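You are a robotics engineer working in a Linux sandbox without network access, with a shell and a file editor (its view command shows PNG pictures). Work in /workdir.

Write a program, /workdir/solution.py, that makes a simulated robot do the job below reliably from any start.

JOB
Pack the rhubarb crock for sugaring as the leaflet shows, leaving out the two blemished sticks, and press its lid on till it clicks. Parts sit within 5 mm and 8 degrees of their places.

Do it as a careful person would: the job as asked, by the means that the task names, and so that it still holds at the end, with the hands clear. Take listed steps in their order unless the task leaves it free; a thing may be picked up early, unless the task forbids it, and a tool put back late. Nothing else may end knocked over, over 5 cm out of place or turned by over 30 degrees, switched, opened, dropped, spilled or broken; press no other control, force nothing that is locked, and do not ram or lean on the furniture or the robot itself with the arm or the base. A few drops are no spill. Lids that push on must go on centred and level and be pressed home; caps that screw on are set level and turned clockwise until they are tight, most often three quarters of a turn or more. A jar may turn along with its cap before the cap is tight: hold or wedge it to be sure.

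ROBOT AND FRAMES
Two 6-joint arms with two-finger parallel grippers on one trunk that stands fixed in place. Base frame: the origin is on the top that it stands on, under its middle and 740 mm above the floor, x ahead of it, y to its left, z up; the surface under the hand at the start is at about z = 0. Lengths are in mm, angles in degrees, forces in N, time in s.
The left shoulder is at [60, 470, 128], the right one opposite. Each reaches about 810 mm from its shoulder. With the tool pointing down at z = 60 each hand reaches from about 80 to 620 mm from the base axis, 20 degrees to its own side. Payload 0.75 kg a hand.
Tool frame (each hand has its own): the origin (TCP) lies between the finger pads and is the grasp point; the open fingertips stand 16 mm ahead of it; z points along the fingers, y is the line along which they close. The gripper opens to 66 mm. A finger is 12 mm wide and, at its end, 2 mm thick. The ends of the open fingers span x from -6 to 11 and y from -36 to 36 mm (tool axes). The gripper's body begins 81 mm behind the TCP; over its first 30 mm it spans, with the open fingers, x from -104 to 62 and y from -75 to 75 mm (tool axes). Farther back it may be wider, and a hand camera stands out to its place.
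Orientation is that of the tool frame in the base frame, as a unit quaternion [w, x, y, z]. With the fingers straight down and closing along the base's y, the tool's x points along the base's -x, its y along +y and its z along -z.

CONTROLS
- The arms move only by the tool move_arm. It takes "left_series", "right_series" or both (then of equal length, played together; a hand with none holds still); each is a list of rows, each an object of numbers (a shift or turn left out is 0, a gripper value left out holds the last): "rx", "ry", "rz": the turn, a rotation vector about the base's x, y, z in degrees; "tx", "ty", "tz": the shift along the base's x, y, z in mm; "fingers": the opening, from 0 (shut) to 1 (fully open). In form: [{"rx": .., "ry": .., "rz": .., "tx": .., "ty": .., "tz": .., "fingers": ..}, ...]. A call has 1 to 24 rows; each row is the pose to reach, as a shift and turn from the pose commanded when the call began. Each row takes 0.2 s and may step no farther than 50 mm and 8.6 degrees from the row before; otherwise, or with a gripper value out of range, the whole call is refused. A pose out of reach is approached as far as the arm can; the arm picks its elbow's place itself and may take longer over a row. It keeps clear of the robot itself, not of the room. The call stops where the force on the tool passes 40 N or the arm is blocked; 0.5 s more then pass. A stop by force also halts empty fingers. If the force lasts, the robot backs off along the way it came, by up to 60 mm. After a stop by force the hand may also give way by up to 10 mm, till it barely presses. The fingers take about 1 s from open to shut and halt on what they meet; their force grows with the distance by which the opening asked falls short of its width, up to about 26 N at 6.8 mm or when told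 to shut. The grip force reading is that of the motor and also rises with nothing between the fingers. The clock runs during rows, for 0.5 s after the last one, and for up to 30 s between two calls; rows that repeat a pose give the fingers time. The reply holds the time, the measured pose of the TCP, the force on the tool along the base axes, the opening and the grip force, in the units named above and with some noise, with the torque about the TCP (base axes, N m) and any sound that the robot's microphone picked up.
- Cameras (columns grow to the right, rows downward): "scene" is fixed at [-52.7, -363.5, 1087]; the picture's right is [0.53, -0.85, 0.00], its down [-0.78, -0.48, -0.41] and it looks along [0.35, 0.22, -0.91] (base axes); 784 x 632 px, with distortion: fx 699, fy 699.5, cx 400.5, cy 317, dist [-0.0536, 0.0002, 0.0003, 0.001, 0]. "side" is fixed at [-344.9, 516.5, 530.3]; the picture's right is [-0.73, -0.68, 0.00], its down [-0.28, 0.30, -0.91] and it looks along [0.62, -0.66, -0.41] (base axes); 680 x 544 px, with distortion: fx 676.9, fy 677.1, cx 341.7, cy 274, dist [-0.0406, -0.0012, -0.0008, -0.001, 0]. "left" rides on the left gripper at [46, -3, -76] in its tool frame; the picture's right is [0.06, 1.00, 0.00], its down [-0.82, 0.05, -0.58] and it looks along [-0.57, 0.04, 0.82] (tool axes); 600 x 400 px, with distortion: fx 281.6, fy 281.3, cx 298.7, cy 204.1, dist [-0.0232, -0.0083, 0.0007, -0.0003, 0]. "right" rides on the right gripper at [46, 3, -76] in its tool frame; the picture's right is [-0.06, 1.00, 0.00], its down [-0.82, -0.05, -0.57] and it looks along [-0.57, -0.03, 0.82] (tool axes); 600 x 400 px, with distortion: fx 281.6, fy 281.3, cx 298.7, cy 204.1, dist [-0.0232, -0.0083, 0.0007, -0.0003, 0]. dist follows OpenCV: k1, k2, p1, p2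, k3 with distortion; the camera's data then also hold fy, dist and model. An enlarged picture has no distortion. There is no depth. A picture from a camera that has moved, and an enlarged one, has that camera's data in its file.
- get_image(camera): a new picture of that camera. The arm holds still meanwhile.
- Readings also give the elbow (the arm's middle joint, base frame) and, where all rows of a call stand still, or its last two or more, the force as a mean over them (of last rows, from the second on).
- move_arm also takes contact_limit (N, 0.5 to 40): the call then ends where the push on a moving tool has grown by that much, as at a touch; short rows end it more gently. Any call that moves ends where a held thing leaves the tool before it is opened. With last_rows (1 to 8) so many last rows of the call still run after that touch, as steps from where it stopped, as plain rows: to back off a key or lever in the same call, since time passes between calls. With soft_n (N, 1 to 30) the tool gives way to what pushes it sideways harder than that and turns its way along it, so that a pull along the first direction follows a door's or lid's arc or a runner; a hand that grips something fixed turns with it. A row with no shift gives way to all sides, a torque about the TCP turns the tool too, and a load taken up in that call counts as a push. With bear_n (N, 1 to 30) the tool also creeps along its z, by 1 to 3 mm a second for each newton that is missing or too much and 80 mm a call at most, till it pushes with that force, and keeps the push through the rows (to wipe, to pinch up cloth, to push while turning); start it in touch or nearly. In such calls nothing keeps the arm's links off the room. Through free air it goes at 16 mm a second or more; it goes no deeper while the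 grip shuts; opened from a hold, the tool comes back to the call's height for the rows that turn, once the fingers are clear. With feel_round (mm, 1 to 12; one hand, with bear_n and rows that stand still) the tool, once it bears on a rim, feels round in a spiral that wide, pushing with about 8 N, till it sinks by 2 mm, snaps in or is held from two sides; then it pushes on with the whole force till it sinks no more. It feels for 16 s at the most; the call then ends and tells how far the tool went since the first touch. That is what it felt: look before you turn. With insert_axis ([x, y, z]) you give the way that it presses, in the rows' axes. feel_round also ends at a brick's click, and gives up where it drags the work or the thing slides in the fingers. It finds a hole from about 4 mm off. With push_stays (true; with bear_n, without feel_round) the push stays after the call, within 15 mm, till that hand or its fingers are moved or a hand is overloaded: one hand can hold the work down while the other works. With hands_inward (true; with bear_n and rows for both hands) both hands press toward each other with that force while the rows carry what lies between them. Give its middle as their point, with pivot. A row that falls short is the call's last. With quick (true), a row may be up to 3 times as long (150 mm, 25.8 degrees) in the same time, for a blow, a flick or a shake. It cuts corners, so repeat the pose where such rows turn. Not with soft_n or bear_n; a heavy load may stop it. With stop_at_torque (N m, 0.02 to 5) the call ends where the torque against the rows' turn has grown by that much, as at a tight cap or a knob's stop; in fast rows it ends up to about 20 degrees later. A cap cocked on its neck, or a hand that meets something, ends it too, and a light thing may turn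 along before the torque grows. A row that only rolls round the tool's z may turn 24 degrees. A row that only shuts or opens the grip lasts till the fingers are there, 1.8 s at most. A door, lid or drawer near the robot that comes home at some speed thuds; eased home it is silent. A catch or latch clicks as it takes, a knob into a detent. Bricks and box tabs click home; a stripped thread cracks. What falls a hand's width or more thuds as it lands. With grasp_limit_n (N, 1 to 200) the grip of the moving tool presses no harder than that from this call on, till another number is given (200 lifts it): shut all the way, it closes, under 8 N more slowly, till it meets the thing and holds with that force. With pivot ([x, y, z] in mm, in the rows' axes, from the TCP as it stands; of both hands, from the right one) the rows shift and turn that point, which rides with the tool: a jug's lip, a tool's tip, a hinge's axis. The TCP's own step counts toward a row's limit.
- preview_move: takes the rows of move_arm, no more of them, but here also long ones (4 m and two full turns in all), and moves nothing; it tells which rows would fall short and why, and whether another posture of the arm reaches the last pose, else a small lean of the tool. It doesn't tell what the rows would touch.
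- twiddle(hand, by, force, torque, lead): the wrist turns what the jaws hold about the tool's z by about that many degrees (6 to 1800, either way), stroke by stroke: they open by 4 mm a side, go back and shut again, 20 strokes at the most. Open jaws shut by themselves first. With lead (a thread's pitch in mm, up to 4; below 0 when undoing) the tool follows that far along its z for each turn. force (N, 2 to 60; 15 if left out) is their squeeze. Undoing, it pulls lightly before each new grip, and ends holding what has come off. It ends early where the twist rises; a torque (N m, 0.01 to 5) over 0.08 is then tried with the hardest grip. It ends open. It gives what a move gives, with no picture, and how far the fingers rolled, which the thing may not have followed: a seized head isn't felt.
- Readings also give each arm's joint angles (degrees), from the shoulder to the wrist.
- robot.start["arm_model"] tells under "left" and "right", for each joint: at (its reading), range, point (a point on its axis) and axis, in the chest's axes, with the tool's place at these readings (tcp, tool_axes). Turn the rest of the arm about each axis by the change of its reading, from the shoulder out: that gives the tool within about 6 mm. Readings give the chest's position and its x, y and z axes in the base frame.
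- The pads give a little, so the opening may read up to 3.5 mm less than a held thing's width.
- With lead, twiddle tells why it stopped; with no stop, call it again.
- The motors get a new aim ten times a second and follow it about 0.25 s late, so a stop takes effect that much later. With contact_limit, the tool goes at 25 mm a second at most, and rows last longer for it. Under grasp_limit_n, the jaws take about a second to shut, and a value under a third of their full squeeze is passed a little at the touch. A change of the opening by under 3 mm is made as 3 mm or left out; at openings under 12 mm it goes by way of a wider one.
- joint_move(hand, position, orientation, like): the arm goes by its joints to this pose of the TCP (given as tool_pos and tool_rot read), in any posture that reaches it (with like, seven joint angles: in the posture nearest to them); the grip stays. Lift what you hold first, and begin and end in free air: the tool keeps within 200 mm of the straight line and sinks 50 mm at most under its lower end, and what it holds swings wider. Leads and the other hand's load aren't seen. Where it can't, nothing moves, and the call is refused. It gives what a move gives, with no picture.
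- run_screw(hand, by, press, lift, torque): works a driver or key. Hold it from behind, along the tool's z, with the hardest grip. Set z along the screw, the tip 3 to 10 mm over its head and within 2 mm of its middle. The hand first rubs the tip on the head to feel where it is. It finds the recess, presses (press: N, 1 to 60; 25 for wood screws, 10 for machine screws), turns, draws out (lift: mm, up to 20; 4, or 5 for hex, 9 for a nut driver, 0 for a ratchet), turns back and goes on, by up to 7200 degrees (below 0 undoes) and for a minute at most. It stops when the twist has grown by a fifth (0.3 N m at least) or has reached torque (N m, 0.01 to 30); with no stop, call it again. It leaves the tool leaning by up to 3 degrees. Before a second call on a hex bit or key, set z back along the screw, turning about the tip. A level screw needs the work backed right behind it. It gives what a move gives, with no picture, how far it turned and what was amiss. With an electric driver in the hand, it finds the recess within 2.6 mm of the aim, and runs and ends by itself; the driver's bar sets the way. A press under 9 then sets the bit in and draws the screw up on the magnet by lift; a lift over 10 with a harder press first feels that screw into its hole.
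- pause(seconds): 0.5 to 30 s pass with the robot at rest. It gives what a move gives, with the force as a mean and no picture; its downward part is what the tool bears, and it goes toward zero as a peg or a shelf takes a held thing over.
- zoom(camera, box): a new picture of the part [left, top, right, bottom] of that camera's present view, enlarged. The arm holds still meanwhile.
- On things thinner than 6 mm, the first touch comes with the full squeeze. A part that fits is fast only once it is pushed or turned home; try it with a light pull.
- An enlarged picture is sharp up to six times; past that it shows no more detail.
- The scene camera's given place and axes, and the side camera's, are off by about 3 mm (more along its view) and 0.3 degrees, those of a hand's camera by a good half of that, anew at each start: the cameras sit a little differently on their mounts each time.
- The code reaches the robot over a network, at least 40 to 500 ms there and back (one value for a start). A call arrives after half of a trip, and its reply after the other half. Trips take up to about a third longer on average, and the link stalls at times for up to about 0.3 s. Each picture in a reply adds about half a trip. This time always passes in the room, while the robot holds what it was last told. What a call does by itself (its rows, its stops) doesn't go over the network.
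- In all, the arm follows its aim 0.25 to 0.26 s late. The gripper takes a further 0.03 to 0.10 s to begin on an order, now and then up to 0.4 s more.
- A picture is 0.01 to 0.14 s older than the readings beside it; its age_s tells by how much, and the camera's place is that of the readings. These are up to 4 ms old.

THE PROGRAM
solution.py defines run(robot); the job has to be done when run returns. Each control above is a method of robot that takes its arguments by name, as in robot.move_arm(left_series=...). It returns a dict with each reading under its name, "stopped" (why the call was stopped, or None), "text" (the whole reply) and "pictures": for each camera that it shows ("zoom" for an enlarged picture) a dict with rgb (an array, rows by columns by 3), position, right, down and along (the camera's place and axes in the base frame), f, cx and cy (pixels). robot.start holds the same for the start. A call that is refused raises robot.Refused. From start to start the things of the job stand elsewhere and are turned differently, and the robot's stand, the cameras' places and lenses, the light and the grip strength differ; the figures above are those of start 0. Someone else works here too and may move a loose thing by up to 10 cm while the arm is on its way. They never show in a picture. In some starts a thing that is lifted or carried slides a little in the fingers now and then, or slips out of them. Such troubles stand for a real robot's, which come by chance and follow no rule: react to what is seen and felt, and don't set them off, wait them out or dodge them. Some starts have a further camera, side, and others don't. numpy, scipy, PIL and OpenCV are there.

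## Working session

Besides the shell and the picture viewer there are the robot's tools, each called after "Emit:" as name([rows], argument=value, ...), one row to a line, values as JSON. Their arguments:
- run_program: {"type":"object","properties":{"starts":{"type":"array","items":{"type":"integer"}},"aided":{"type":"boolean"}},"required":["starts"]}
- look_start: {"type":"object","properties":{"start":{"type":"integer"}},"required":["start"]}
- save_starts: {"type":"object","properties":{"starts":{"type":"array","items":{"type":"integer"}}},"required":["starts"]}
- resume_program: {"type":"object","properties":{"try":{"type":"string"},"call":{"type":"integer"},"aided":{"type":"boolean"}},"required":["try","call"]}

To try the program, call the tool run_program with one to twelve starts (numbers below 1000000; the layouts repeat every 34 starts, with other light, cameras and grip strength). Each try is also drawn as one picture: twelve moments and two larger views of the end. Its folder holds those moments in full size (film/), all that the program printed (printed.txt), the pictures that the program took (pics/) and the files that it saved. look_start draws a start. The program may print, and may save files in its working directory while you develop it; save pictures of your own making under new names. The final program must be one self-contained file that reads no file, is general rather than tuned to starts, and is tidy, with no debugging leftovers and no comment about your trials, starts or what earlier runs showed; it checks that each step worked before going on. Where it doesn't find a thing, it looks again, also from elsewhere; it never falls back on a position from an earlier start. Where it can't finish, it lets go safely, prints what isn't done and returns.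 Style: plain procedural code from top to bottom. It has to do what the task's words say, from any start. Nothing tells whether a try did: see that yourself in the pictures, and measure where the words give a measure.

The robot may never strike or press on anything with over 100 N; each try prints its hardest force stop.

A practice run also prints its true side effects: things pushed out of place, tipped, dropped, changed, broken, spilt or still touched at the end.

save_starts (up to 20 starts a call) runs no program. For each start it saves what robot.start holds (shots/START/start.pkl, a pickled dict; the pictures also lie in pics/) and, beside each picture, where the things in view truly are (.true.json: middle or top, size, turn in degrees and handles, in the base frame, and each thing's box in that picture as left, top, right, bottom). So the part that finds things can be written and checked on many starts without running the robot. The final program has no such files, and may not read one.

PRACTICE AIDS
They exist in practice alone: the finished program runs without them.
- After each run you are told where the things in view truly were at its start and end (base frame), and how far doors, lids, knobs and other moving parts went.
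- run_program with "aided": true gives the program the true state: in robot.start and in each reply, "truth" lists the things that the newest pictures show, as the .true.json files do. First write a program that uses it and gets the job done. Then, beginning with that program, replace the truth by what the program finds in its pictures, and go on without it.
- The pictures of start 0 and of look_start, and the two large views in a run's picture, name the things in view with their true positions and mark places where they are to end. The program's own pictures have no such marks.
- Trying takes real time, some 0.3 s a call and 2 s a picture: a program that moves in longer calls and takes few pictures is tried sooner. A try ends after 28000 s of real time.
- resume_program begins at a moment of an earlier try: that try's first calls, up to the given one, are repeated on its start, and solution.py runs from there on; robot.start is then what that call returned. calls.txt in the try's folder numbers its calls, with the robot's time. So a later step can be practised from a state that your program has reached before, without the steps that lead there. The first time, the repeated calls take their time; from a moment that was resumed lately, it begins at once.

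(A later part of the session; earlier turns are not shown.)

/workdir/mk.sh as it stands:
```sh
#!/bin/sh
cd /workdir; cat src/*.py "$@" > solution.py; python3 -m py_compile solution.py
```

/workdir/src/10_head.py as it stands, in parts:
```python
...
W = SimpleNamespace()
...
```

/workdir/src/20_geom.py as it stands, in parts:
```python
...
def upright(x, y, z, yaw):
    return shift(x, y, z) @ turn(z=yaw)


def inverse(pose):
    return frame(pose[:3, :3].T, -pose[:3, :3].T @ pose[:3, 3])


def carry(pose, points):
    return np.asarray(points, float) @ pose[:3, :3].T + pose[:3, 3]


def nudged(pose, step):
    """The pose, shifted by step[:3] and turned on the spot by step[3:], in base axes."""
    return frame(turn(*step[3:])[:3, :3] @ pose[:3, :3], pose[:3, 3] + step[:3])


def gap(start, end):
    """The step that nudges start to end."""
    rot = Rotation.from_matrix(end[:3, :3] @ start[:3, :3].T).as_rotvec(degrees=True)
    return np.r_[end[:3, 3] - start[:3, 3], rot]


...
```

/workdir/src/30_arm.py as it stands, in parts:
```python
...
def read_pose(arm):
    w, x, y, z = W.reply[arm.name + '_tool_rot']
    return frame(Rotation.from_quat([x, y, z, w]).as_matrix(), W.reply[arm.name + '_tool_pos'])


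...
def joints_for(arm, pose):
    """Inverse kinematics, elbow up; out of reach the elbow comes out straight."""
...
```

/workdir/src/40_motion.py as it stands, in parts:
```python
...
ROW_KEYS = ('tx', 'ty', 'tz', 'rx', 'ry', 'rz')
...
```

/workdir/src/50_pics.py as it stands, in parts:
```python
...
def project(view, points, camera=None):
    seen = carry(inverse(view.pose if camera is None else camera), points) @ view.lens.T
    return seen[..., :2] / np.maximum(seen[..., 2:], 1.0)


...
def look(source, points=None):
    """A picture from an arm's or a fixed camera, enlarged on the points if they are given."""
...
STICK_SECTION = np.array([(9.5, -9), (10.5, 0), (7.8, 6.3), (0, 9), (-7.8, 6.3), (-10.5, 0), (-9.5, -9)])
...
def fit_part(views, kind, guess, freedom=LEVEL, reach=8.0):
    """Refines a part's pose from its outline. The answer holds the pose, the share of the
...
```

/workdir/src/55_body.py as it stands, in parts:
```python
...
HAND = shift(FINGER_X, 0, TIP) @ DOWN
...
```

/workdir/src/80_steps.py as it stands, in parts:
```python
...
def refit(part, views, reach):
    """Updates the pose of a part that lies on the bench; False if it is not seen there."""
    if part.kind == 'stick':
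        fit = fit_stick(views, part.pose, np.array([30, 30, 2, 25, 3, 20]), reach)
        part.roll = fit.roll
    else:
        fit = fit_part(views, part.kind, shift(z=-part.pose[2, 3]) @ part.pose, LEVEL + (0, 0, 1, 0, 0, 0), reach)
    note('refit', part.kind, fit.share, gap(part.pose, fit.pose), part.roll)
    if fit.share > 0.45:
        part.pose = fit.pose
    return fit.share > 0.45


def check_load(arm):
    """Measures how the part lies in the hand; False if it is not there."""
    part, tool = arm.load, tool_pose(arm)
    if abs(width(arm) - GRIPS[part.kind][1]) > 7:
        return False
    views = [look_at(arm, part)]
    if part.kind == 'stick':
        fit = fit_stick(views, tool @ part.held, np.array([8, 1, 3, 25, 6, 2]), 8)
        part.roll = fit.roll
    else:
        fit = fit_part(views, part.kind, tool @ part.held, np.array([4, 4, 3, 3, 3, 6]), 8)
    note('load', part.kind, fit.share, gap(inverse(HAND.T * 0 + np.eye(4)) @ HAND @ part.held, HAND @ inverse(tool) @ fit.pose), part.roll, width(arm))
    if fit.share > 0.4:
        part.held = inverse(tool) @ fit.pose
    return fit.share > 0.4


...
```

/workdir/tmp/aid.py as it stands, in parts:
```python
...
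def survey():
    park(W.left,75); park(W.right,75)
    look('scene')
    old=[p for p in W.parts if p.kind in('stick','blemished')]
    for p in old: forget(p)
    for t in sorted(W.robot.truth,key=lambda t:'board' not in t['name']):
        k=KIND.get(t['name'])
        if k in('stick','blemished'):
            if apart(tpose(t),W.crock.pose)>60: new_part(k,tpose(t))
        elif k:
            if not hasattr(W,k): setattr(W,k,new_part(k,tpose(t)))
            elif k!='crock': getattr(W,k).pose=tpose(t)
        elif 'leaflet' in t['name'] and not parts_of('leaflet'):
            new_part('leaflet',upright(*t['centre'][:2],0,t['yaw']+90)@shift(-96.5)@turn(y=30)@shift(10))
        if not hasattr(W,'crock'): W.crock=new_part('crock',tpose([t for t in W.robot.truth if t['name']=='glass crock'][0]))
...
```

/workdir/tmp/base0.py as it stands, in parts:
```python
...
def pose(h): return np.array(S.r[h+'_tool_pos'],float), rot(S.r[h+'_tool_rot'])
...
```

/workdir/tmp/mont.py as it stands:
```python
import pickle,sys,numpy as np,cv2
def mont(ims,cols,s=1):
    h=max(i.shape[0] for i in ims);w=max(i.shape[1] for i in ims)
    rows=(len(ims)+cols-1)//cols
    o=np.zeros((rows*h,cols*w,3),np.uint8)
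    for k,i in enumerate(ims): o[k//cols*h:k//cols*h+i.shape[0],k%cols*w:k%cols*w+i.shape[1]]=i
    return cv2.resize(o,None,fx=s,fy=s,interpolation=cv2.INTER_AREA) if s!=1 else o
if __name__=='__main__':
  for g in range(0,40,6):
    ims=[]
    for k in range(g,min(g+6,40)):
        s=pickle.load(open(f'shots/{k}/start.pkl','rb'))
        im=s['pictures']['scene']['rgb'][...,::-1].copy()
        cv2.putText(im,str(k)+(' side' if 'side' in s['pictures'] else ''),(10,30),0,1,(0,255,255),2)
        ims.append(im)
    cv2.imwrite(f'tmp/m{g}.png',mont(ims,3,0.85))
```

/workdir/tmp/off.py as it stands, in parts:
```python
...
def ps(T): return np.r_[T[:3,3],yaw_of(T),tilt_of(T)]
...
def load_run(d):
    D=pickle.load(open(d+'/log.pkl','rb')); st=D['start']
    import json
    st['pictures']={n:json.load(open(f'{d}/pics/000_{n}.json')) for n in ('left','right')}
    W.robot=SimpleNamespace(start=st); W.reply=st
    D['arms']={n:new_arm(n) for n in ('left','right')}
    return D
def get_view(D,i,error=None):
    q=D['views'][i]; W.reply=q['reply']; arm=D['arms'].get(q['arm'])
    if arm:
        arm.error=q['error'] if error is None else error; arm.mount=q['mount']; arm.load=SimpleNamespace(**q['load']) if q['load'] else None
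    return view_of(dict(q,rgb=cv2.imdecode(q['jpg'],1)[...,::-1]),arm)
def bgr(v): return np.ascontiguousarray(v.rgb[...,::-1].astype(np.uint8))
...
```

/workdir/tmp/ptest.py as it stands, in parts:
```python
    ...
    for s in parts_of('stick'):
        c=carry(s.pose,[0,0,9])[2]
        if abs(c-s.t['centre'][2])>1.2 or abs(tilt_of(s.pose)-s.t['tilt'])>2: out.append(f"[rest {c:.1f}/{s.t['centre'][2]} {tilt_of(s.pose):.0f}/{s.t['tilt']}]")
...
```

View /workdir/runs/008_start2/film.png

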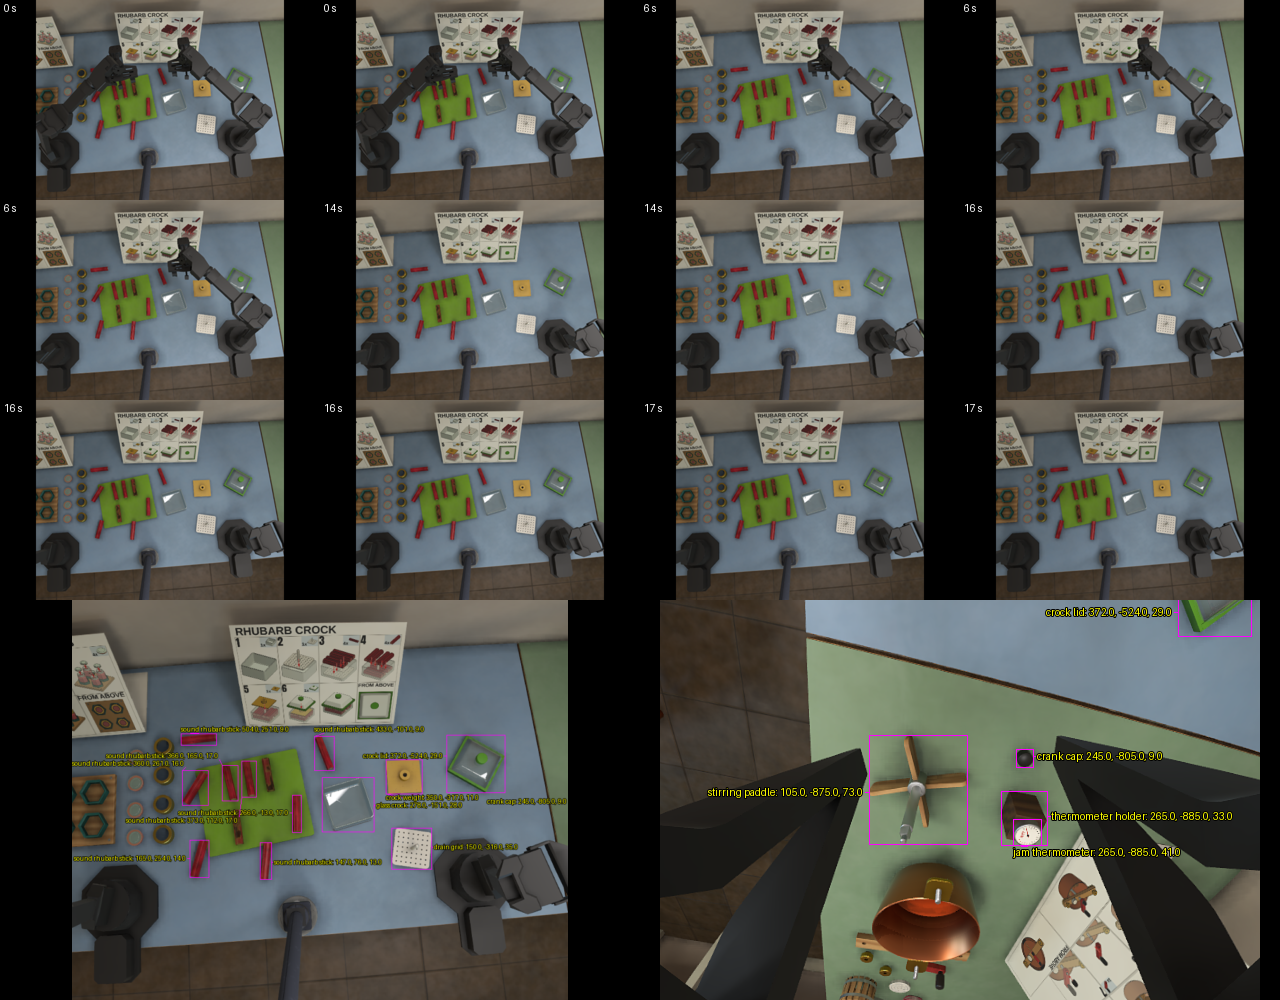

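```bash
cd /workdir && python3 - <<'EOF'
def sub(f,a,b,n=1):
    s=open(f).read(); assert a in s,(f,a); open(f,'w').write(s.replace(a,b) if n==0 else s.replace(a,b,n))
sub('tmp/aid.py',"""    look('scene')
    old=""","""    look('scene'); T=list(W.robot.truth)
    for box in (((30,-380),(460,40)),((50,0),(560,400)),((100,-660),(600,-300))):
        look('scene',[(x,y,20) for x in (box[0][0],box[1][0]) for y in (box[0][1],box[1][1])])
        T+=[t for t in W.robot.truth if t not in T]
    if not hasattr(W,'board'): T+=[t for t in W.robot.start['truth'] if t not in T]
    W.robot.truth=T
    old=""")
sub('src/80_steps.py',"np.array([30, 30, 2, 25, 3, 20])","np.array([30, 30, 3, 25, 4, 20])")
sub('src/80_steps.py',"inverse(HAND.T * 0 + np.eye(4)) @ ","")
sub('tmp/ptest.py',"c=carry(s.pose,[0,0,9])[2]","c=s.pose[2,3]")
EOF
./mk.sh tmp/dev.py tmp/aid.py
```

```text
(no output)
```

Emit:
run_program(starts=[2], aided=true)

```text
start 2: the program ran to its end; ended at 248 s after 126 calls; force stops 0; side effects: none; picture: runs/009_start2/film.png
truly, at the start (base frame, mm): glass crock middle [278.0, -151.0, 28.0], turned -77.0 degrees; drain grid middle [150.0, -316.0, 35.0], turned 78.0 degrees; sound rhubarb stick middle [165.0, 254.0, 14.0], turned 162.0 degrees; sound rhubarb stick middle [266.0, -13.0, 17.0], turned -2.0 degrees; sound rhubarb stick middle [147.0, 76.0, 13.0], turned 171.0 degrees; sound rhubarb stick middle [504.0, 251.0, 9.0], turned -88.0 degrees; sound rhubarb stick middle [360.0, 261.0, 16.0], turned -36.0 degrees; sound rhubarb stick middle [366.0, 165.0, 17.0], turned 11.0 degrees; sound rhubarb stick middle [373.0, 112.0, 17.0], turned 7.0 degrees; sound rhubarb stick middle [433.0, -101.0, 9.0], turned 16.0 degrees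; crock weight middle [350.0, -317.0, 11.0], turned -92.0 degrees; crock lid middle [372.0, -524.0, 29.0], turned -35.0 degrees; blemished rhubarb stick middle [381.0, 58.0, 17.0], turned 7.0 degrees; rhubarb board middle [311.0, 103.0, 4.0], turned -82.0 degrees; blemished rhubarb stick middle [241.0, 148.0, 17.0], turned 6.0 degrees; rhubarb crock leaflet middle [614.0, -101.0, 133.0], turned -93.0 degrees
truly, at the end (base frame, mm): glass crock middle [278.0, -151.0, 28.0], turned -77.0 degrees; drain grid middle [279.0, -148.0, 40.0], turned 103.0 degrees; sound rhubarb stick middle [165.0, 254.0, 14.0], turned 162.0 degrees; sound rhubarb stick middle [302.0, -4.0, 17.0], turned 31.0 degrees; sound rhubarb stick middle [147.0, 76.0, 13.0], turned 171.0 degrees; sound rhubarb stick middle [504.0, 251.0, 9.0], turned -88.0 degrees; sound rhubarb stick middle [360.0, 261.0, 16.0], turned -36.0 degrees; sound rhubarb stick middle [366.0, 165.0, 17.0], turned 11.0 degrees; sound rhubarb stick middle [373.0, 112.0, 17.0], turned 7.0 degrees; sound rhubarb stick middle [433.0, -101.0, 9.0], turned 16.0 degrees; crock weight middle [350.0, -317.0, 11.0], turned -92.0 degrees; crock lid middle [372.0, -524.0, 29.0], turned -35.0 degrees; blemished rhubarb stick middle [381.0, 58.0, 17.0], turned 7.0 degrees; rhubarb board middle [311.0, 103.0, 4.0], turned -82.0 degrees; blemished rhubarb stick middle [241.0, 148.0, 17.0], turned 6.0 degrees; glass jar lid middle [311.0, 430.0, 8.0], turned -90.0 degrees
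exception
```

```bash
cd /workdir; cat runs/009_start2/dev.txt | cut -c1-220 | head -150
```

```text
cal left board [ 8.35 15.44 -7.08  2.89 -1.57 -3.89] 0.87
cal left board [ 1.13  0.41  1.47  0.32 -0.79  0.12] 0.81
cal left board [ 0.6  -0.38  0.43  0.42  0.23 -0.07] 0.92
cal left board [ 0.87 -0.58  0.26 -0.1   0.34  0.01] 0.74
[ 0.72 -0.39 -0.02 -3.08 -1.41 -3.21  0.01 -0.02 -0.05 -1.35  1.79  1.23 -0.09  0.14  0.04 -0.07  0.63  0.24 -1.1   0.4   0.15 -0.25 -0.08  0.05 -0.01]
cal right grid [ 0.79 10.3   5.5   1.69 -1.1  -1.98] 0.95
cal right grid [ 1.07  1.2  -0.83  0.28 -0.14 -0.14] 0.95
cal right grid [-0.12  0.82 -0.14 -0.25 -0.04 -0.12] 0.95
cal right grid [ 0.09 -0.53 -0.26 -0.16 -0.21 -0.09] 0.96
[-0.23 -0.04  0.   -0.29  1.96 -2.07  0.01  0.01 -0.01  4.54 -0.7  -1.29 -0.    0.06 -0.83  0.46 -0.66 -0.04  1.09 -0.42 -0.02  0.25 -0.02 -0.02 -0.  ]
skip view 0
skip view -60
[-0.23 -0.04  0.   -0.29  1.96 -2.07  0.01  0.01 -0.01  4.54 -0.7  -1.29 -0.    0.06 -0.83  0.46 -0.66 -0.04  1.09 -0.42 -0.02  0.25 -0.02 -0.02 -0.  ]
30 TRUE top crock [0. 0. 0.] 
32 refit grid 0.95 [-0.04 -0.14  0.16  0.    0.   -0.06] 0.0
35 refit grid 0.0 [ 0.    0.   -0.16  0.    0.    0.  ] 0.0
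36 lost grid
45 refit grid 0.95 [-0.39 -0.44  0.06  0.    0.    0.02] 0.0
48 refit grid 0.89 [-0.23 -0.34  0.36  0.    0.   -0.04] 0.0
51 grip None [-0.35 -0.25  1.31 -0.17  0.25 -0.13]
54 load grid 0.56 [-0.05 -0.14 -0.47 -0.37 -0.17 -0.02] 0.0 8.8
67 grid at [-0.7  -0.5  -2.   -0.41  0.35 -0.15]
71 TRUE top crock [0. 0. 0.] gr(2 3 40 y0 t0)
73 refit stick 0.94 [-0.47 -1.05  2.58  0.11  2.88 -0.23] -80.78
75 refit stick 0.94 [ 0.21 -2.1  -0.65 -0.03 -0.62 -0.08] 78.7
80 grip None [-0.03 -0.15  0.73  0.15 -0.31  0.05]
83 lost stick
94 refit stick 0.94 [ 0.39 -3.2   1.38  0.06  1.87  0.03] 77.51
98 refit stick 0.93 [-0.26  0.28  0.31  0.01  0.43 -0.02] 80.14
101 grip None [-0.06  0.81 -1.18  0.04 -0.05 -0.2 ]
104 lost stick
115 refit stick 0.94 [-0.34 -0.95  2.32  0.09  2.85  0.45] -82.0
119 refit stick 0.94 [ 0.25 -0.06 -0.31 -0.   -0.16  0.  ] -82.79
122 grip None [-0.01 -0.91 -0.68  0.15  0.23  0.01]
125 load stick 0.92 [ 0.87  0.91 -3.09  0.   -1.65  0.19] -173.11 18.2
125 held [33.04  0.91  2.97  0.19  1.66] -173.11
Traceback (most recent call last):
  File "solution.py", line 1162, in run
    try: body(robot)
         ~~~~^^^^^^^
  File "solution.py", line 1160, in body
    pack_layer(0); pack_layer(1); seat_weight(); close_lid(); park(W.right)
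    ~~~~~~~~~~^^^
  File "solution.py", line 1017, in pack_layer
    lay_stick(layer, side, max(floor + 8, 25))
    ~~~~~~~~~^^^^^^^^^^^^^^^^^^^^^^^^^^^^^^^^^
  File "solution.py", line 979, in lay_stick
    travel(arm, hand(110))
    ~~~~~~^^^^^^^^^^^^^^^^
  File "solution.py", line 696, in travel
    raise Trouble(f'the {arm.name} arm was stopped on its way ({stopped})')
<run_path>.Trouble: the right arm was stopped on its way (stopped in row 8 (right hand): the held thing left the tool; the commanded pose is now the measured one)
```

```bash
cd /workdir/tmp && cat > sh.py <<'EOF'
# sh.py run cols scale calls...   montage of the pictures taken at those calls (or a range a:b, or a function name)
from off import *
D=pickle.load(open('/workdir/runs/'+sys.argv[1]+'/log.pkl','rb'))
ims=[]
for a in sys.argv[4:]:
    for q in D['views']:
        if (a.isdigit() and q['call']==int(a)) or (':' in a and int(a.split(':')[0])<=q['call']<=int(a.split(':')[1])) or a in q['where']:
            im=cv2.imdecode(q['jpg'],1); im=cv2.resize(im,(600,int(600*im.shape[0]/im.shape[1]))); cv2.putText(im,str(q['call']),(5,22),0,0.8,(0,255,255),2); ims.append(im)
cv2.imwrite('/workdir/tmp/a.png',mont(ims,int(sys.argv[2]),float(sys.argv[3])))
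EOF
cat > lg.py <<'EOF'
import pickle,sys,numpy as np
D=pickle.load(open('/workdir/runs/'+sys.argv[1]+'/log.pkl','rb'))
for n,name,k,r in D['log']:
    if int(sys.argv[2])<=n<=int(sys.argv[3]):
        if name!='move_arm': print(n,name); continue
        a='left' if 'left_series' in k else 'right'; rows=k[a+'_series']
        print(n,r['time_s'],a[0],len(rows),[round(v,2 if c=='fingers' else 1) for c,v in rows[-1].items()],{c:v for c,v in k.items() if 'series' not in c} or '','pos',r[a+'_tool_pos'],'w',r[a+'_width'],r[a+'_grasp_force'],'F',r[a+'_force'],r['stopped'] or '',r.get('sound') or '')
        if len(sys.argv)>4: print(r['text'])
EOF
python3 sh.py 009_start2 4 0.75 32 35 45 48 54 71 73 75 94 98 119 125; python3 lg.py 009_start2 50 68; python3 lg.py 009_start2 78 83;python3 lg.py 009_start2 122 126
```

```text
50 110.0 r 1 [-1.1, 0.2, -2.0, 0.1, 0.3, 0.0]  pos [210.3, -320.2, 86.4] w 38.1 0.0 F [1.1, -0.1, 3.2]  
51 111.5 r 3 [-0.4, 1.0, -21.5, 0.2, 0.1, -0.1, 0.45]  pos [210.1, -319.1, 64.0] w 30.1 0.1 F [0.4, -0.4, 4.0]  
52 113.1 r 1 [0.0]  pos [209.1, -319.2, 62.3] w 8.8 28.9 F [-2.4, -1.9, 1.5]  
53 115.3 r 6 [0.5, 0.7, 90.3, 1.0, -0.9, 0.1]  pos [208.7, -319.2, 146.9] w 8.8 28.9 F [1.6, 1.2, -5.2]  
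54 zoom
55 118.5 r 8 [67.6, 177.2, -3.4, -1.1, 0.4, 25.2]  pos [278.4, -143.8, 145.4] w 8.8 28.8 F [-4.2, -6.7, -2.7]  
56 119.7 r 1 [-3.3, -0.1, -24.3, -0.4, -0.0, 0.3]  pos [276.9, -142.0, 125.3] w 8.8 29.3 F [0.5, 0.3, 2.9]  
57 120.8 r 1 [-0.7, -0.2, 6.2, 0.6, -0.6, -0.1]  pos [275.5, -141.2, 124.3] w 8.8 29.6 F [3.5, 4.9, 0.3]  
58 122.0 r 1 [0.6, -0.8, 2.1, 0.4, 0.0, -0.1]  pos [275.1, -141.2, 124.2] w 8.8 28.5 F [3.2, 6.1, 0.2]  
59 123.2 r 1 [0.8, -1.4, 2.2, 0.1, 0.0, -0.4]  pos [276.2, -142.7, 124.8] w 8.8 28.6 F [5.5, 8.1, -1.7]  
60 124.4 r 1 [-0.3, 1.2, 1.6, 0.3, -0.5, 0.2]  pos [276.1, -142.6, 126.3] w 8.8 29.1 F [6.0, 9.2, -0.6]  
61 126.8 r 7 [-0.4, -0.5, -59.4, -1.0, 0.5, 0.1]  pos [275.2, -143.1, 78.2] w 8.8 28.7 F [0.0, 1.0, 3.6]  
62 127.9 r 1 [2.9, 1.2, -6.7, -0.3, 0.2, 0.1]  pos [275.5, -144.2, 68.5] w 8.8 28.9 F [-3.3, -6.5, 0.4]  
63 129.1 r 1 [-0.0, 2.9, 9.6, 1.1, -0.7, -0.1]  pos [277.2, -141.9, 70.6] w 8.8 29.3 F [-0.7, -2.7, -4.2]  
64 130.2 r 1 [-2.4, -2.5, -1.4, -0.3, 0.2, -0.3]  pos [276.2, -141.8, 70.1] w 8.8 28.5 F [5.8, 7.6, -1.2]  
65 131.4 r 1 [2.4, 1.5, 3.5, 0.5, -0.1, 0.1]  pos [275.9, -142.5, 70.6] w 8.8 29.2 F [0.0, 0.6, -5.7]  
66 132.6 r 1 [0.8, 0.8, 0.9, 0.4, -0.1, 0.3]  pos [276.1, -142.3, 71.3] w 8.8 29.2 F [0.9, 2.3, -5.1]  
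67 133.7 r 1 [-3.0, -2.8, -14.9, -1.4, 0.6, -0.0]  pos [277.1, -141.6, 68.5] w 8.8 28.6 F [-0.4, -2.6, 1.3]  
68 135.1 r 1 [0.45]  pos [276.4, -141.4, 68.1] w 29.7 0.1 F [-0.5, -3.4, 1.5]  
78 150.0 r 1 [-1.8, 1.5, 7.5, 0.8, -0.3, 0.2]  pos [232.5, -8.1, 30.8] w 37.8 0.0 F [4.0, 9.4, -1.0]  
79 151.4 r 1 [-0.8, 2.5, 5.4, 0.5, 0.1, -0.0]  pos [230.6, -8.5, 32.2] w 37.8 0.0 F [1.5, 4.0, -3.0]  
80 152.6 r 1 [2.8, 1.5, 3.3, 0.7, -0.2, -0.1]  pos [231.9, -6.3, 34.7] w 37.8 0.1 F [1.4, 1.6, -3.1]  
81 154.2 r 1 [0.0]  pos [232.2, -4.9, 37.6] w 16.1 28.9 F [0.3, -0.2, -2.8]  
82 156.2 r 6 [1.4, -0.8, 85.9, -0.1, 0.1, 0.0]  pos [231.9, -5.9, 59.9] w 0.0 22.9 F [-1.2, -3.3, -1.4] stopped in row 3 (right hand): the held thing left the tool; the commanded pose is now the measured one 
83 158.1 r 1 [1.0]  pos [231.5, -5.7, 59.6] w 66.1 0.0 F [-1.5, -3.5, -1.1]  
122 240.0 r 3 [-1.5, -0.1, -23.1, -0.0, -0.0, 0.2, 0.58]  pos [232.1, -4.8, 36.4] w 38.1 0.0 F [0.7, 1.4, 4.2]  
123 241.6 r 1 [0.0]  pos [231.6, -4.9, 34.2] w 18.5 28.9 F [1.6, 3.1, 3.4]  
124 243.7 r 6 [2.3, 1.3, 96.8, 1.2, -0.4, -0.1]  pos [232.3, -3.5, 113.5] w 18.2 28.8 F [0.6, 3.2, -5.2]  
125 zoom
126 247.5 r 12 [17.6, -167.3, 16.4, 0.7, -3.8, 14.4]  pos [246.8, -55.2, 168.9] w 0.0 22.3 F [-0.3, 0.5, 1.0] stopped in row 8 (right hand): the held thing left the tool; the commanded pose is now the measured one 
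```

View /workdir/tmp/a.png

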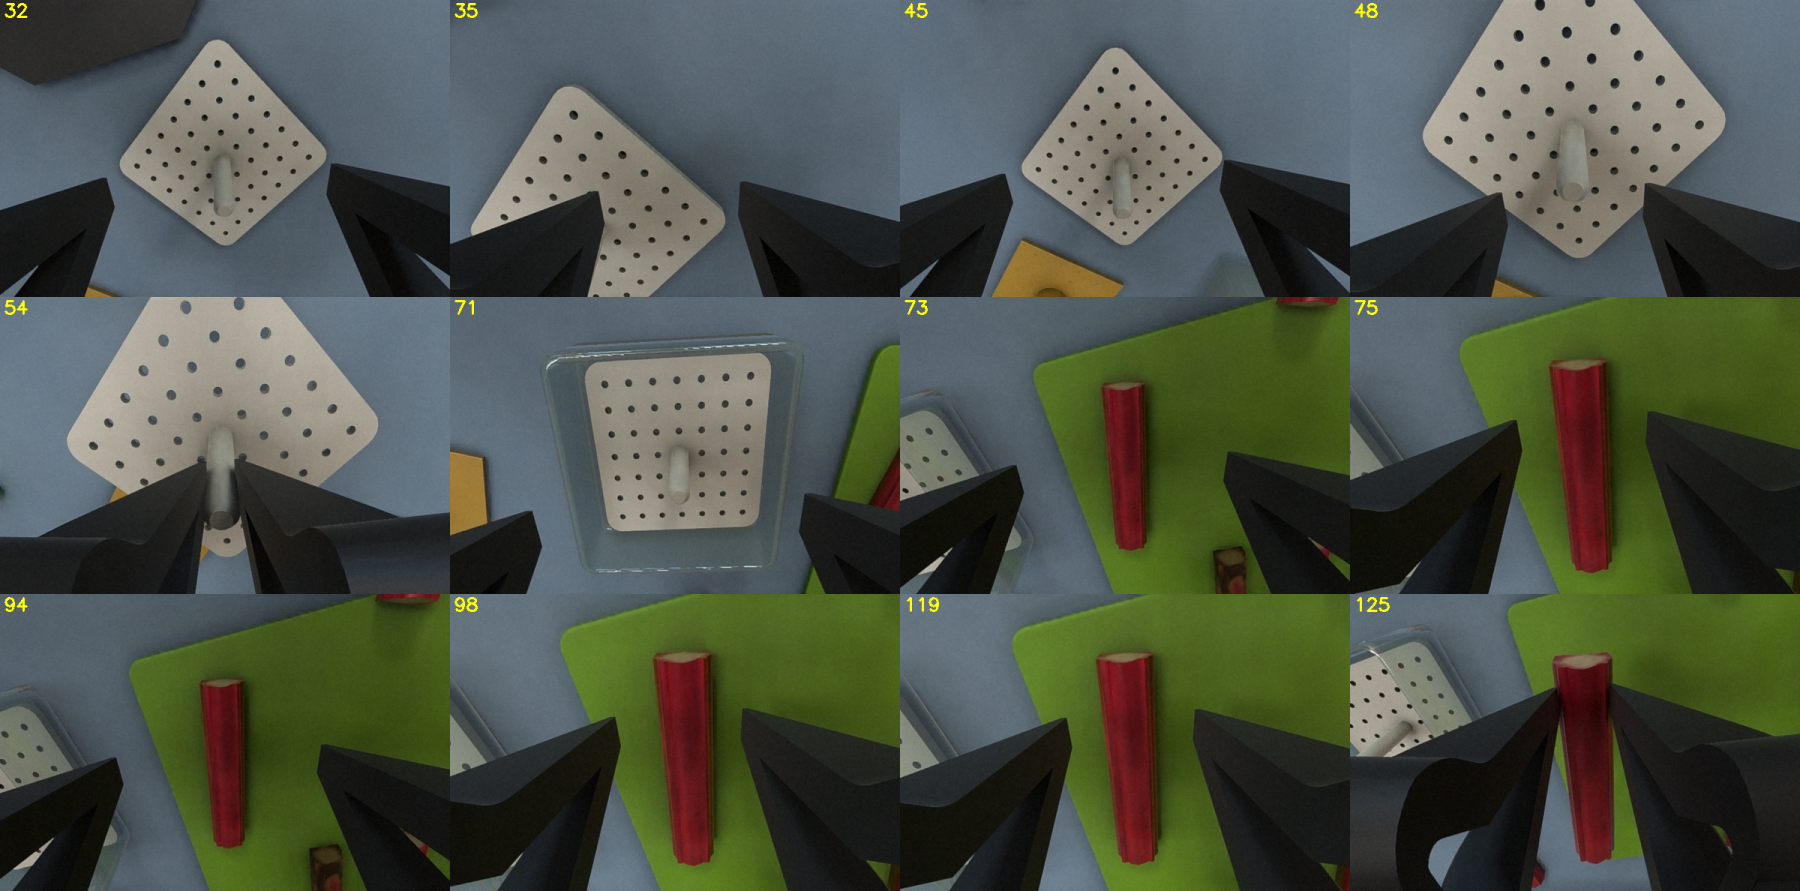

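```bash
cd /workdir/tmp && cat > t2.py <<'EOF'
from off import *
D=load_run('/workdir/runs/009_start2')
idx={q['call']:i for i,q in enumerate(D['views'])}
ims=[]
T=upright(266,-13,17,-2)
for c in (73,75,98):
    v=get_view(D,idx[c])
    for fr in ([30,30,0,0,0,20],[30,30,5,0,0,20],[30,30,5,0,5,20]):
        f=fit_part([v],'stick',T,np.array(fr,float),6); print(c,gap(T,f.pose),round(f.share,2))
    f=fit_part([v],'stick',T,np.array([30,30,0,0,0,20.]),6)
    px=project(v,f.pose[:3,3]); K=5
    im=cv2.resize(bgr(v),None,fx=K,fy=K,interpolation=cv2.INTER_CUBIC); im=np.clip(im*1.5,0,255).astype(np.uint8)
    for e in(-48.5,48.5):
        P=project(v,carry(f.pose,np.c_[np.full(7,e),STICK_SECTION])); cv2.polylines(im,[np.round((P+.5)*K).astype(np.int32)],True,(0,255,255),1)
    for p in f.sightings[0].pixels: cv2.circle(im,tuple(np.round((p+.5)*K).astype(int)),2,(255,255,0),-1)
    for e in(-48.5,48.5):
        c0=(project(v,carry(f.pose,[e,0,0]))*K).astype(int); ims.append(cv2.getRectSubPix(im,(500,360),tuple(map(float,c0))))
cv2.imwrite('a.png',mont(ims[0::2]+ims[1::2],3))
vs=[get_view(D,idx[c]) for c in (73,75)]
f=fit_part(vs,'stick',T,np.array([30,30,5,0,5,20.]),6); print(gap(T,f.pose),round(f.share,2))
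for c in (73,75,98):
    v=get_view(D,idx[c]); B=upright(311,103,0,-82)
    f=fit_part([v],'board',B,np.array([30,30,0,0,0,20.]),6); print('board',gap(B,f.pose),round(f.share,2),ps(v.tool))
EOF
python3 t2.py
```

```text
73 [ 1.08 -2.25  0.    0.    0.   -0.27] 0.81
73 [ 1.64 -2.31 -1.67  0.    0.   -0.27] 0.85
73 [ 2.47 -2.37 -3.43 -0.08 -2.41 -0.22] 0.89
75 [ 1.21 -2.18  0.    0.    0.   -0.21] 0.81
75 [ 1.79 -2.28 -1.73  0.    0.   -0.2 ] 0.84
75 [ 2.51 -2.34 -3.09 -0.08 -2.2  -0.1 ] 0.89
98 [ 1.48 -0.87  0.    0.    0.    0.14] 0.78
98 [ 2.07 -0.91 -1.75  0.    0.    0.15] 0.82
98 [ 2.86 -0.97 -3.29 -0.09 -2.5   0.17] 0.87
[ 2.49 -2.35 -3.23 -0.08 -2.27 -0.16] 0.89
board [ 0.7  -1.53  0.    0.    0.    0.01] 0.7 [235.27 -14.84  98.73 177.95   0.94]
board [ 0.75 -1.29  0.    0.    0.    0.04] 0.34 [236.43 -13.35  61.47 177.48   2.76]
board [ 0.83 -1.08  0.    0.    0.    0.  ] 0.39 [238.82 -14.9   57.54 177.94   2.24]
```

View /workdir/tmp/a.png

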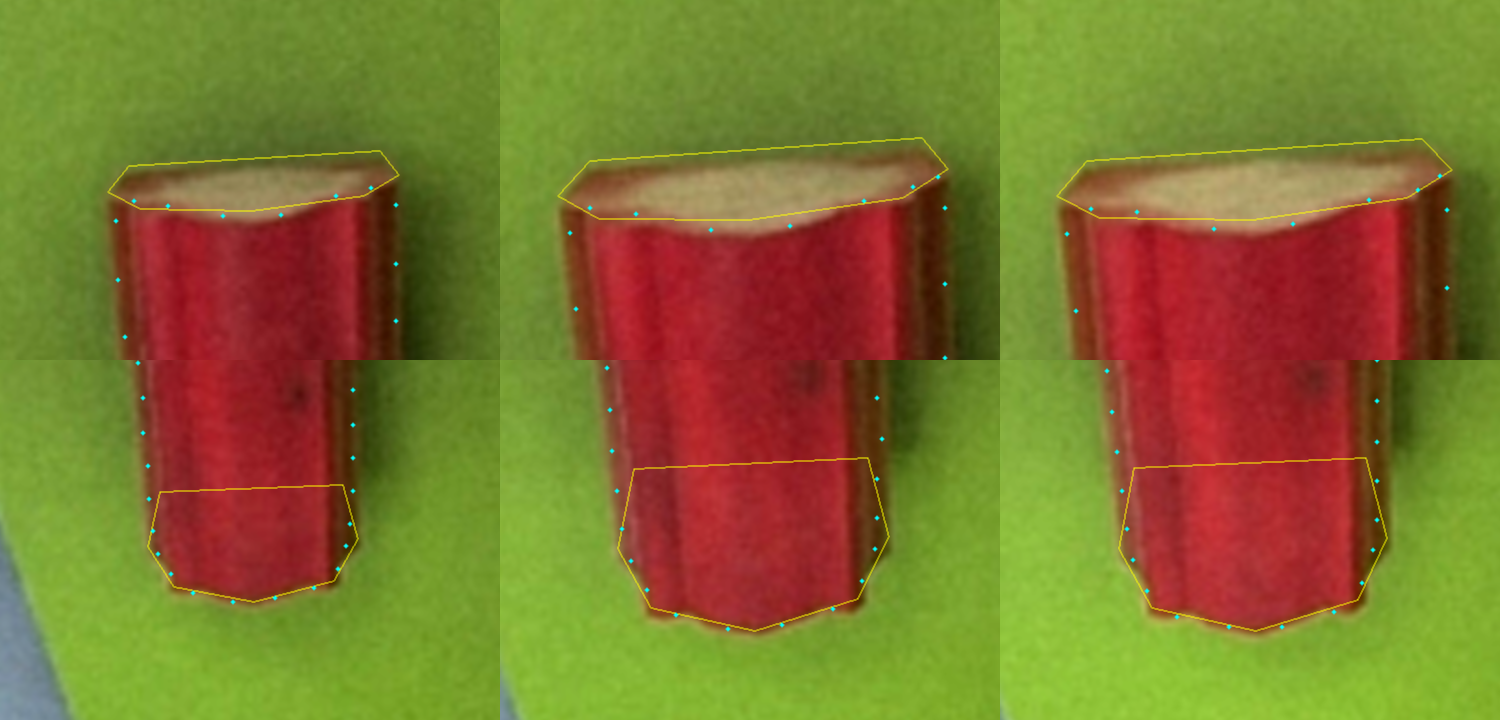

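```bash
cd /workdir/tmp && cat > lag.py <<'EOF'
from off import *
import matplotlib; matplotlib.use('Agg')
EOF
python3 lag.py 2>&1 | tail -1; cat > lag.py <<'EOF'
from off import *
def lags(run,name='right'):
    D=load_run('/workdir/runs/'+run); arm=D['arms'][name]
    W.reply=D['start']; C=read_pose(arm); q0=joints_for(arm,C); out=[]
    for n,nm,k,r in D['log']:
        if nm!='move_arm': continue
        W.reply=r; q=joints_for(arm,read_pose(arm))
        if name+'_series' in k:
            rows=k[name+'_series']; Cs=[C]+[nudged(C,np.array([row.get(c,0) for c in ROW_KEYS],float)) for row in rows]; C=Cs[-1]
            if r['stopped']: C=read_pose(arm)
            c=joints_for(arm,C)
            out.append(dict(n=n,rows=len(rows),cmds=np.array([joints_for(arm,x) for x in Cs]),q0=q0,q=q,lag=c-q,stop=bool(r['stopped']),t=r['time_s']))
        q0=q
    return out
if __name__=='__main__':
    for o in lags(sys.argv[1]):
        print(o['n'],o['rows'],' | '.join('%6.2f %5.2f'%(a,b) for a,b in zip(np.clip(o['q']-o['q0'],-99,99),o['lag'])),'S'*o['stop'])
EOF
python3 lag.py 009_start2 | head -70
```

```text
ModuleNotFoundError: No module named 'matplotlib'
3 24 -99.00  0.48 | -25.90 -1.18 |  16.41  1.12 |   0.26 -0.58 |   8.94 -0.10 | -38.48  0.43 
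4 3  -9.45  0.67 |  -3.24 -0.82 |   1.68  1.17 |  -0.02 -0.85 |   1.59 -0.44 |  -3.30  0.39 
9 10  56.42  0.52 |   0.37  0.27 |   0.68  0.33 |  -0.51 -0.60 |  -0.60 -0.56 |   1.13  0.26 
20 14  77.96  1.52 | -27.70  0.11 |  42.67  0.90 |   0.52 -0.63 | -16.24 -0.83 |  -1.85  1.35 
22 17  -8.61  0.27 |  13.80 -0.20 |  -3.98  0.57 |   0.80 -0.48 | -10.22 -2.05 | -99.00  0.28 
24 24  17.58 -0.30 |   1.63  0.80 |  -6.99 -0.15 |  -0.46  0.57 |   6.35 -0.42 |  99.00 -0.12 
25 9   7.40 -0.66 |   0.60  0.07 |  -2.23  0.32 |  -0.54  1.03 |   0.96 -1.25 |  65.11 -0.97 
27 11  -5.97 -0.47 |  -7.60  0.80 |  15.54  0.58 |   1.13  0.41 |  -9.02 -1.03 | -66.52 -0.94 
29 9 -10.29 -0.29 |  39.37  1.01 | -41.20 -1.01 |  -0.42 -0.14 |   2.53  0.29 | -13.85 -0.40 
31 9   7.93 -0.20 | -42.42  0.91 |  44.00  0.63 |  -0.49 -0.14 |  -2.55 -0.83 | -12.16 -0.29 
33 3  -6.29  0.12 |  10.36  1.81 |   1.64  0.37 |   0.08 -0.27 | -11.16 -1.32 |  -6.14  0.41 
34 1   0.07  0.51 |  -0.09  0.90 |   0.01  0.36 |  -0.01 -0.29 |  -0.57 -1.06 |   0.43  0.70 
36 5   0.31  0.22 |  -4.46  0.20 | -10.97 -0.02 |  -0.03 -0.23 |  15.43 -0.47 |   0.38  0.25 
38 20 -99.00  0.75 |  16.77 -0.10 | -38.91  0.57 |   0.73 -0.74 |  23.14 -0.54 | -29.31  0.59 
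44 19  99.00  0.90 | -17.12  0.65 |  45.77  0.72 |  -0.74 -0.52 | -29.12 -1.44 |  15.49  0.94 
46 3  -1.86  0.23 |  10.52  1.78 |   0.51 -0.47 |   0.17 -0.46 | -11.34 -1.23 |  -2.10  0.40 
47 1  -0.27  0.24 |   0.21  1.71 |  -0.45 -0.58 |   0.05 -0.74 |  -0.17 -0.73 |  -0.40  0.52 
49 1  -0.01  0.23 |   0.46  2.00 |   0.69  0.26 |  -0.41 -0.43 |  -1.09 -1.36 |   0.18  0.59 
50 1  -0.09  0.32 |   0.25  2.00 |   0.43  0.07 |   0.07 -0.19 |  -0.58 -1.10 |  -0.13  0.53 
51 3   0.12  0.28 |   2.84  2.11 |   2.74 -0.23 |   0.17 -0.12 |  -5.79 -0.75 |   0.02  0.59 
52 1   0.00  0.28 |   0.47  1.63 |  -0.01 -0.22 |   0.22 -0.34 |   0.10 -0.85 |  -0.02  0.61 
53 6  -0.26  0.53 |  -8.44  0.38 | -11.37 -0.38 |   0.31 -0.62 |  19.49 -0.45 |  -0.33  0.85 
55 8  10.98  0.65 |  34.84  0.62 | -35.27 -0.58 |   0.22 -0.72 |   1.26 -0.23 | -13.76  0.44 
56 1   0.38  0.79 |   1.02  0.72 |   2.62  0.10 |  -0.10 -0.89 |  -3.85 -0.51 |  -0.05  0.79 
57 1   0.39  0.54 |   0.14 -0.40 |   0.01  0.20 |  -0.33 -0.72 |   0.01 -0.52 |   0.50  0.60 
58 1  -0.00  0.29 |  -0.07 -0.70 |   0.11  0.17 |   0.11 -0.56 |  -0.10 -0.42 |  -0.30  0.69 
59 1  -0.36  0.41 |  -0.06 -0.94 |  -0.04  0.17 |   0.23 -0.72 |   0.25 -0.41 |  -0.08  0.94 
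60 1   0.03  0.64 |  -0.40 -0.78 |   0.25 -0.07 |  -0.02 -0.97 |  -0.36 -0.32 |   0.19  0.93 
61 7   0.16  0.56 |   2.89  1.02 |   5.92 -0.30 |  -0.14 -1.00 |  -9.37 -0.25 |   0.26  0.74 
62 1  -0.12  0.42 |   1.39  0.87 |   0.06 -0.71 |  -0.00 -0.97 |  -0.26 -0.49 |  -0.64  1.02 
63 1  -0.04  0.68 |   0.06 -0.32 |  -0.53 -0.56 |   0.05 -0.99 |   0.06 -0.30 |  -0.06  1.37 
64 1   0.21  0.56 |  -0.06 -0.48 |   0.20 -0.15 |  -0.19 -0.81 |  -0.19 -0.10 |   0.82  0.90 
65 1  -0.02  0.32 |  -0.02 -0.61 |  -0.08 -0.59 |   0.01 -0.61 |   0.36 -0.27 |  -0.03  0.45 
66 1  -0.17  0.38 |  -0.10 -0.64 |   0.01 -0.58 |   0.36 -0.79 |  -0.06 -0.54 |  -0.85  0.85 
67 1   0.05  0.59 |   0.06  0.80 |   0.54 -0.12 |  -0.25 -0.81 |  -1.26 -0.25 |   0.26  0.99 
68 1   0.02  0.57 |   0.03  0.77 |   0.05 -0.17 |   0.18 -0.99 |  -0.03 -0.22 |  -0.06  1.05 
69 6   0.15  0.38 |  -5.09 -0.83 |  -8.86 -0.42 |  -0.24 -0.72 |  14.41 -0.36 |   0.50  0.40 
70 9   3.86 -0.11 |  -4.33 -0.51 |   0.24 -0.45 |  -2.39  0.08 |   4.43  0.32 |  48.86  0.16 
72 7   9.90 -0.14 |  25.43  0.95 | -23.44 -1.40 |   1.12  0.71 |  -2.39  0.28 |  25.21 -0.01 
74 2  -1.49 -0.39 |   2.61  1.27 |   2.54 -1.16 |   3.45  1.02 |  -4.75  0.39 |  -1.68 -0.88 
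76 1  -0.06 -0.39 |   0.64  0.98 |   1.16 -0.60 |  -0.04  0.53 |  -1.57 -0.01 |  -0.81 -0.56 
77 3  -0.01 -0.28 |   1.51  0.86 |   1.87 -0.47 |  -0.17  0.53 |  -3.46 -0.06 |   0.25 -0.53 
78 1   0.02 -0.05 |  -0.01 -0.12 |   0.66 -0.91 |  -0.15  0.67 |  -0.58  0.42 |   0.06 -0.52 
79 1   0.16 -0.12 |   0.02 -0.39 |  -0.33 -1.22 |   0.06  0.88 |   0.81  0.12 |   0.16 -0.67 
80 1  -0.17 -0.21 |  -0.04 -0.62 |  -0.42 -0.95 |   0.32  0.64 |  -0.02 -0.18 |  -0.29 -0.60 
81 1   0.02 -0.24 |  -0.42 -0.20 |   0.16 -1.11 |   0.02  0.62 |  -0.46  0.28 |  -0.22 -0.38 
82 6  -0.03  0.00 |  -1.18  0.00 |  -2.49  0.00 |  -0.02  0.00 |   4.54  0.00 |   0.05  0.00 S
83 1  -0.01  0.01 |  -0.02  0.02 |   0.09 -0.09 |   0.16 -0.16 |  -0.14  0.14 |  -0.18  0.18 
85 24 -69.12 -0.18 | -27.27 -1.00 |   5.45  1.31 |  -2.07 -0.90 |  22.47 -0.75 | -32.76 -0.11 
86 19 -76.59  0.66 | -20.93 -0.79 |  10.08  1.52 |   0.57 -1.24 |   9.04 -1.20 | -38.90  0.55 
92 24  95.16  0.07 |  26.65  0.57 |  -4.02 -0.27 |  -1.86 -0.64 | -22.33 -0.10 |  48.70  0.07 
93 14  51.74  0.16 |  19.44  0.87 | -14.97 -1.11 |   0.30 -0.15 |  -3.94  0.51 |  24.76  0.38 
95 2  -0.80 -0.31 |   1.95  0.85 |   3.23 -0.49 |   1.59  0.44 |  -5.63  0.68 |  -0.85 -0.31 
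96 1  -0.36 -0.20 |   0.13 -0.27 |  -0.03 -0.44 |   0.69  0.34 |   0.50  0.63 |  -0.58 -0.24 
97 1   0.01  0.06 |  -0.04 -0.67 |   0.03 -0.45 |  -0.00  0.09 |   0.01  0.59 |   0.01 -0.04 
99 1  -0.03  0.07 |   0.09  0.55 |  -0.13  0.21 |   0.40  0.29 |  -0.67  0.04 |  -0.06 -0.40 
100 1   0.04  0.03 |   0.12  0.57 |   0.70  0.08 |   0.00  0.06 |  -0.45  0.21 |  -0.22 -0.34 
101 3   0.01  0.09 |   1.33  0.80 |   1.81 -0.06 |   0.01  0.03 |  -3.03 -0.04 |  -0.24 -0.08 
102 1  -0.02  0.10 |   0.09  0.71 |   0.01 -0.07 |   0.12 -0.09 |  -0.06  0.02 |  -0.07 -0.02 
103 6  -0.00  0.00 |  -2.31  0.00 |  -2.64  0.00 |  -0.11  0.00 |   5.66  0.00 |   0.15  0.00 S
104 1  -0.03  0.03 |   0.05 -0.05 |  -0.12  0.12 |   0.15 -0.15 |   0.01 -0.01 |  -0.08  0.08 
106 24 -69.20 -0.03 | -26.78 -0.95 |   6.56  1.04 |  -2.22 -0.88 |  20.40 -0.31 | -32.60 -0.32 
107 19 -76.38  0.51 | -20.74 -0.71 |   9.19  1.51 |   0.82 -1.33 |  10.28 -1.51 | -39.13  0.39 
113 24  94.79  0.10 |  26.26  0.51 |  -3.37  0.08 |  -1.53 -0.84 | -22.66 -0.74 |  48.05  0.62 
114 14  52.08  0.01 |  20.00  0.22 | -15.67  0.17 |  -0.22 -0.17 |  -4.30 -0.29 |  26.37  0.15 
116 2  -1.38 -0.18 |   2.03  0.75 |   3.44  0.18 |   3.19  0.08 |  -4.63 -0.04 |  -2.80 -0.21 
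117 1  -0.08 -0.26 |  -0.01 -0.25 |   0.17 -0.46 |   0.23  0.11 |  -0.07  0.28 |  -0.27 -0.30 
118 1  -0.11 -0.23 |   0.03 -0.49 |  -0.75 -0.42 |   0.00  0.14 |   0.36  0.21 |  -0.09 -0.30 
120 1  -0.04  0.16 |  -0.03  0.83 |   1.44 -0.29 |   0.04 -0.28 |  -1.77  0.24 |  -0.14  0.10 
121 1   0.11  0.22 |   0.19  0.89 |  -0.03 -0.79 |  -0.13 -0.29 |   0.15  0.39 |   0.38 -0.08 
```

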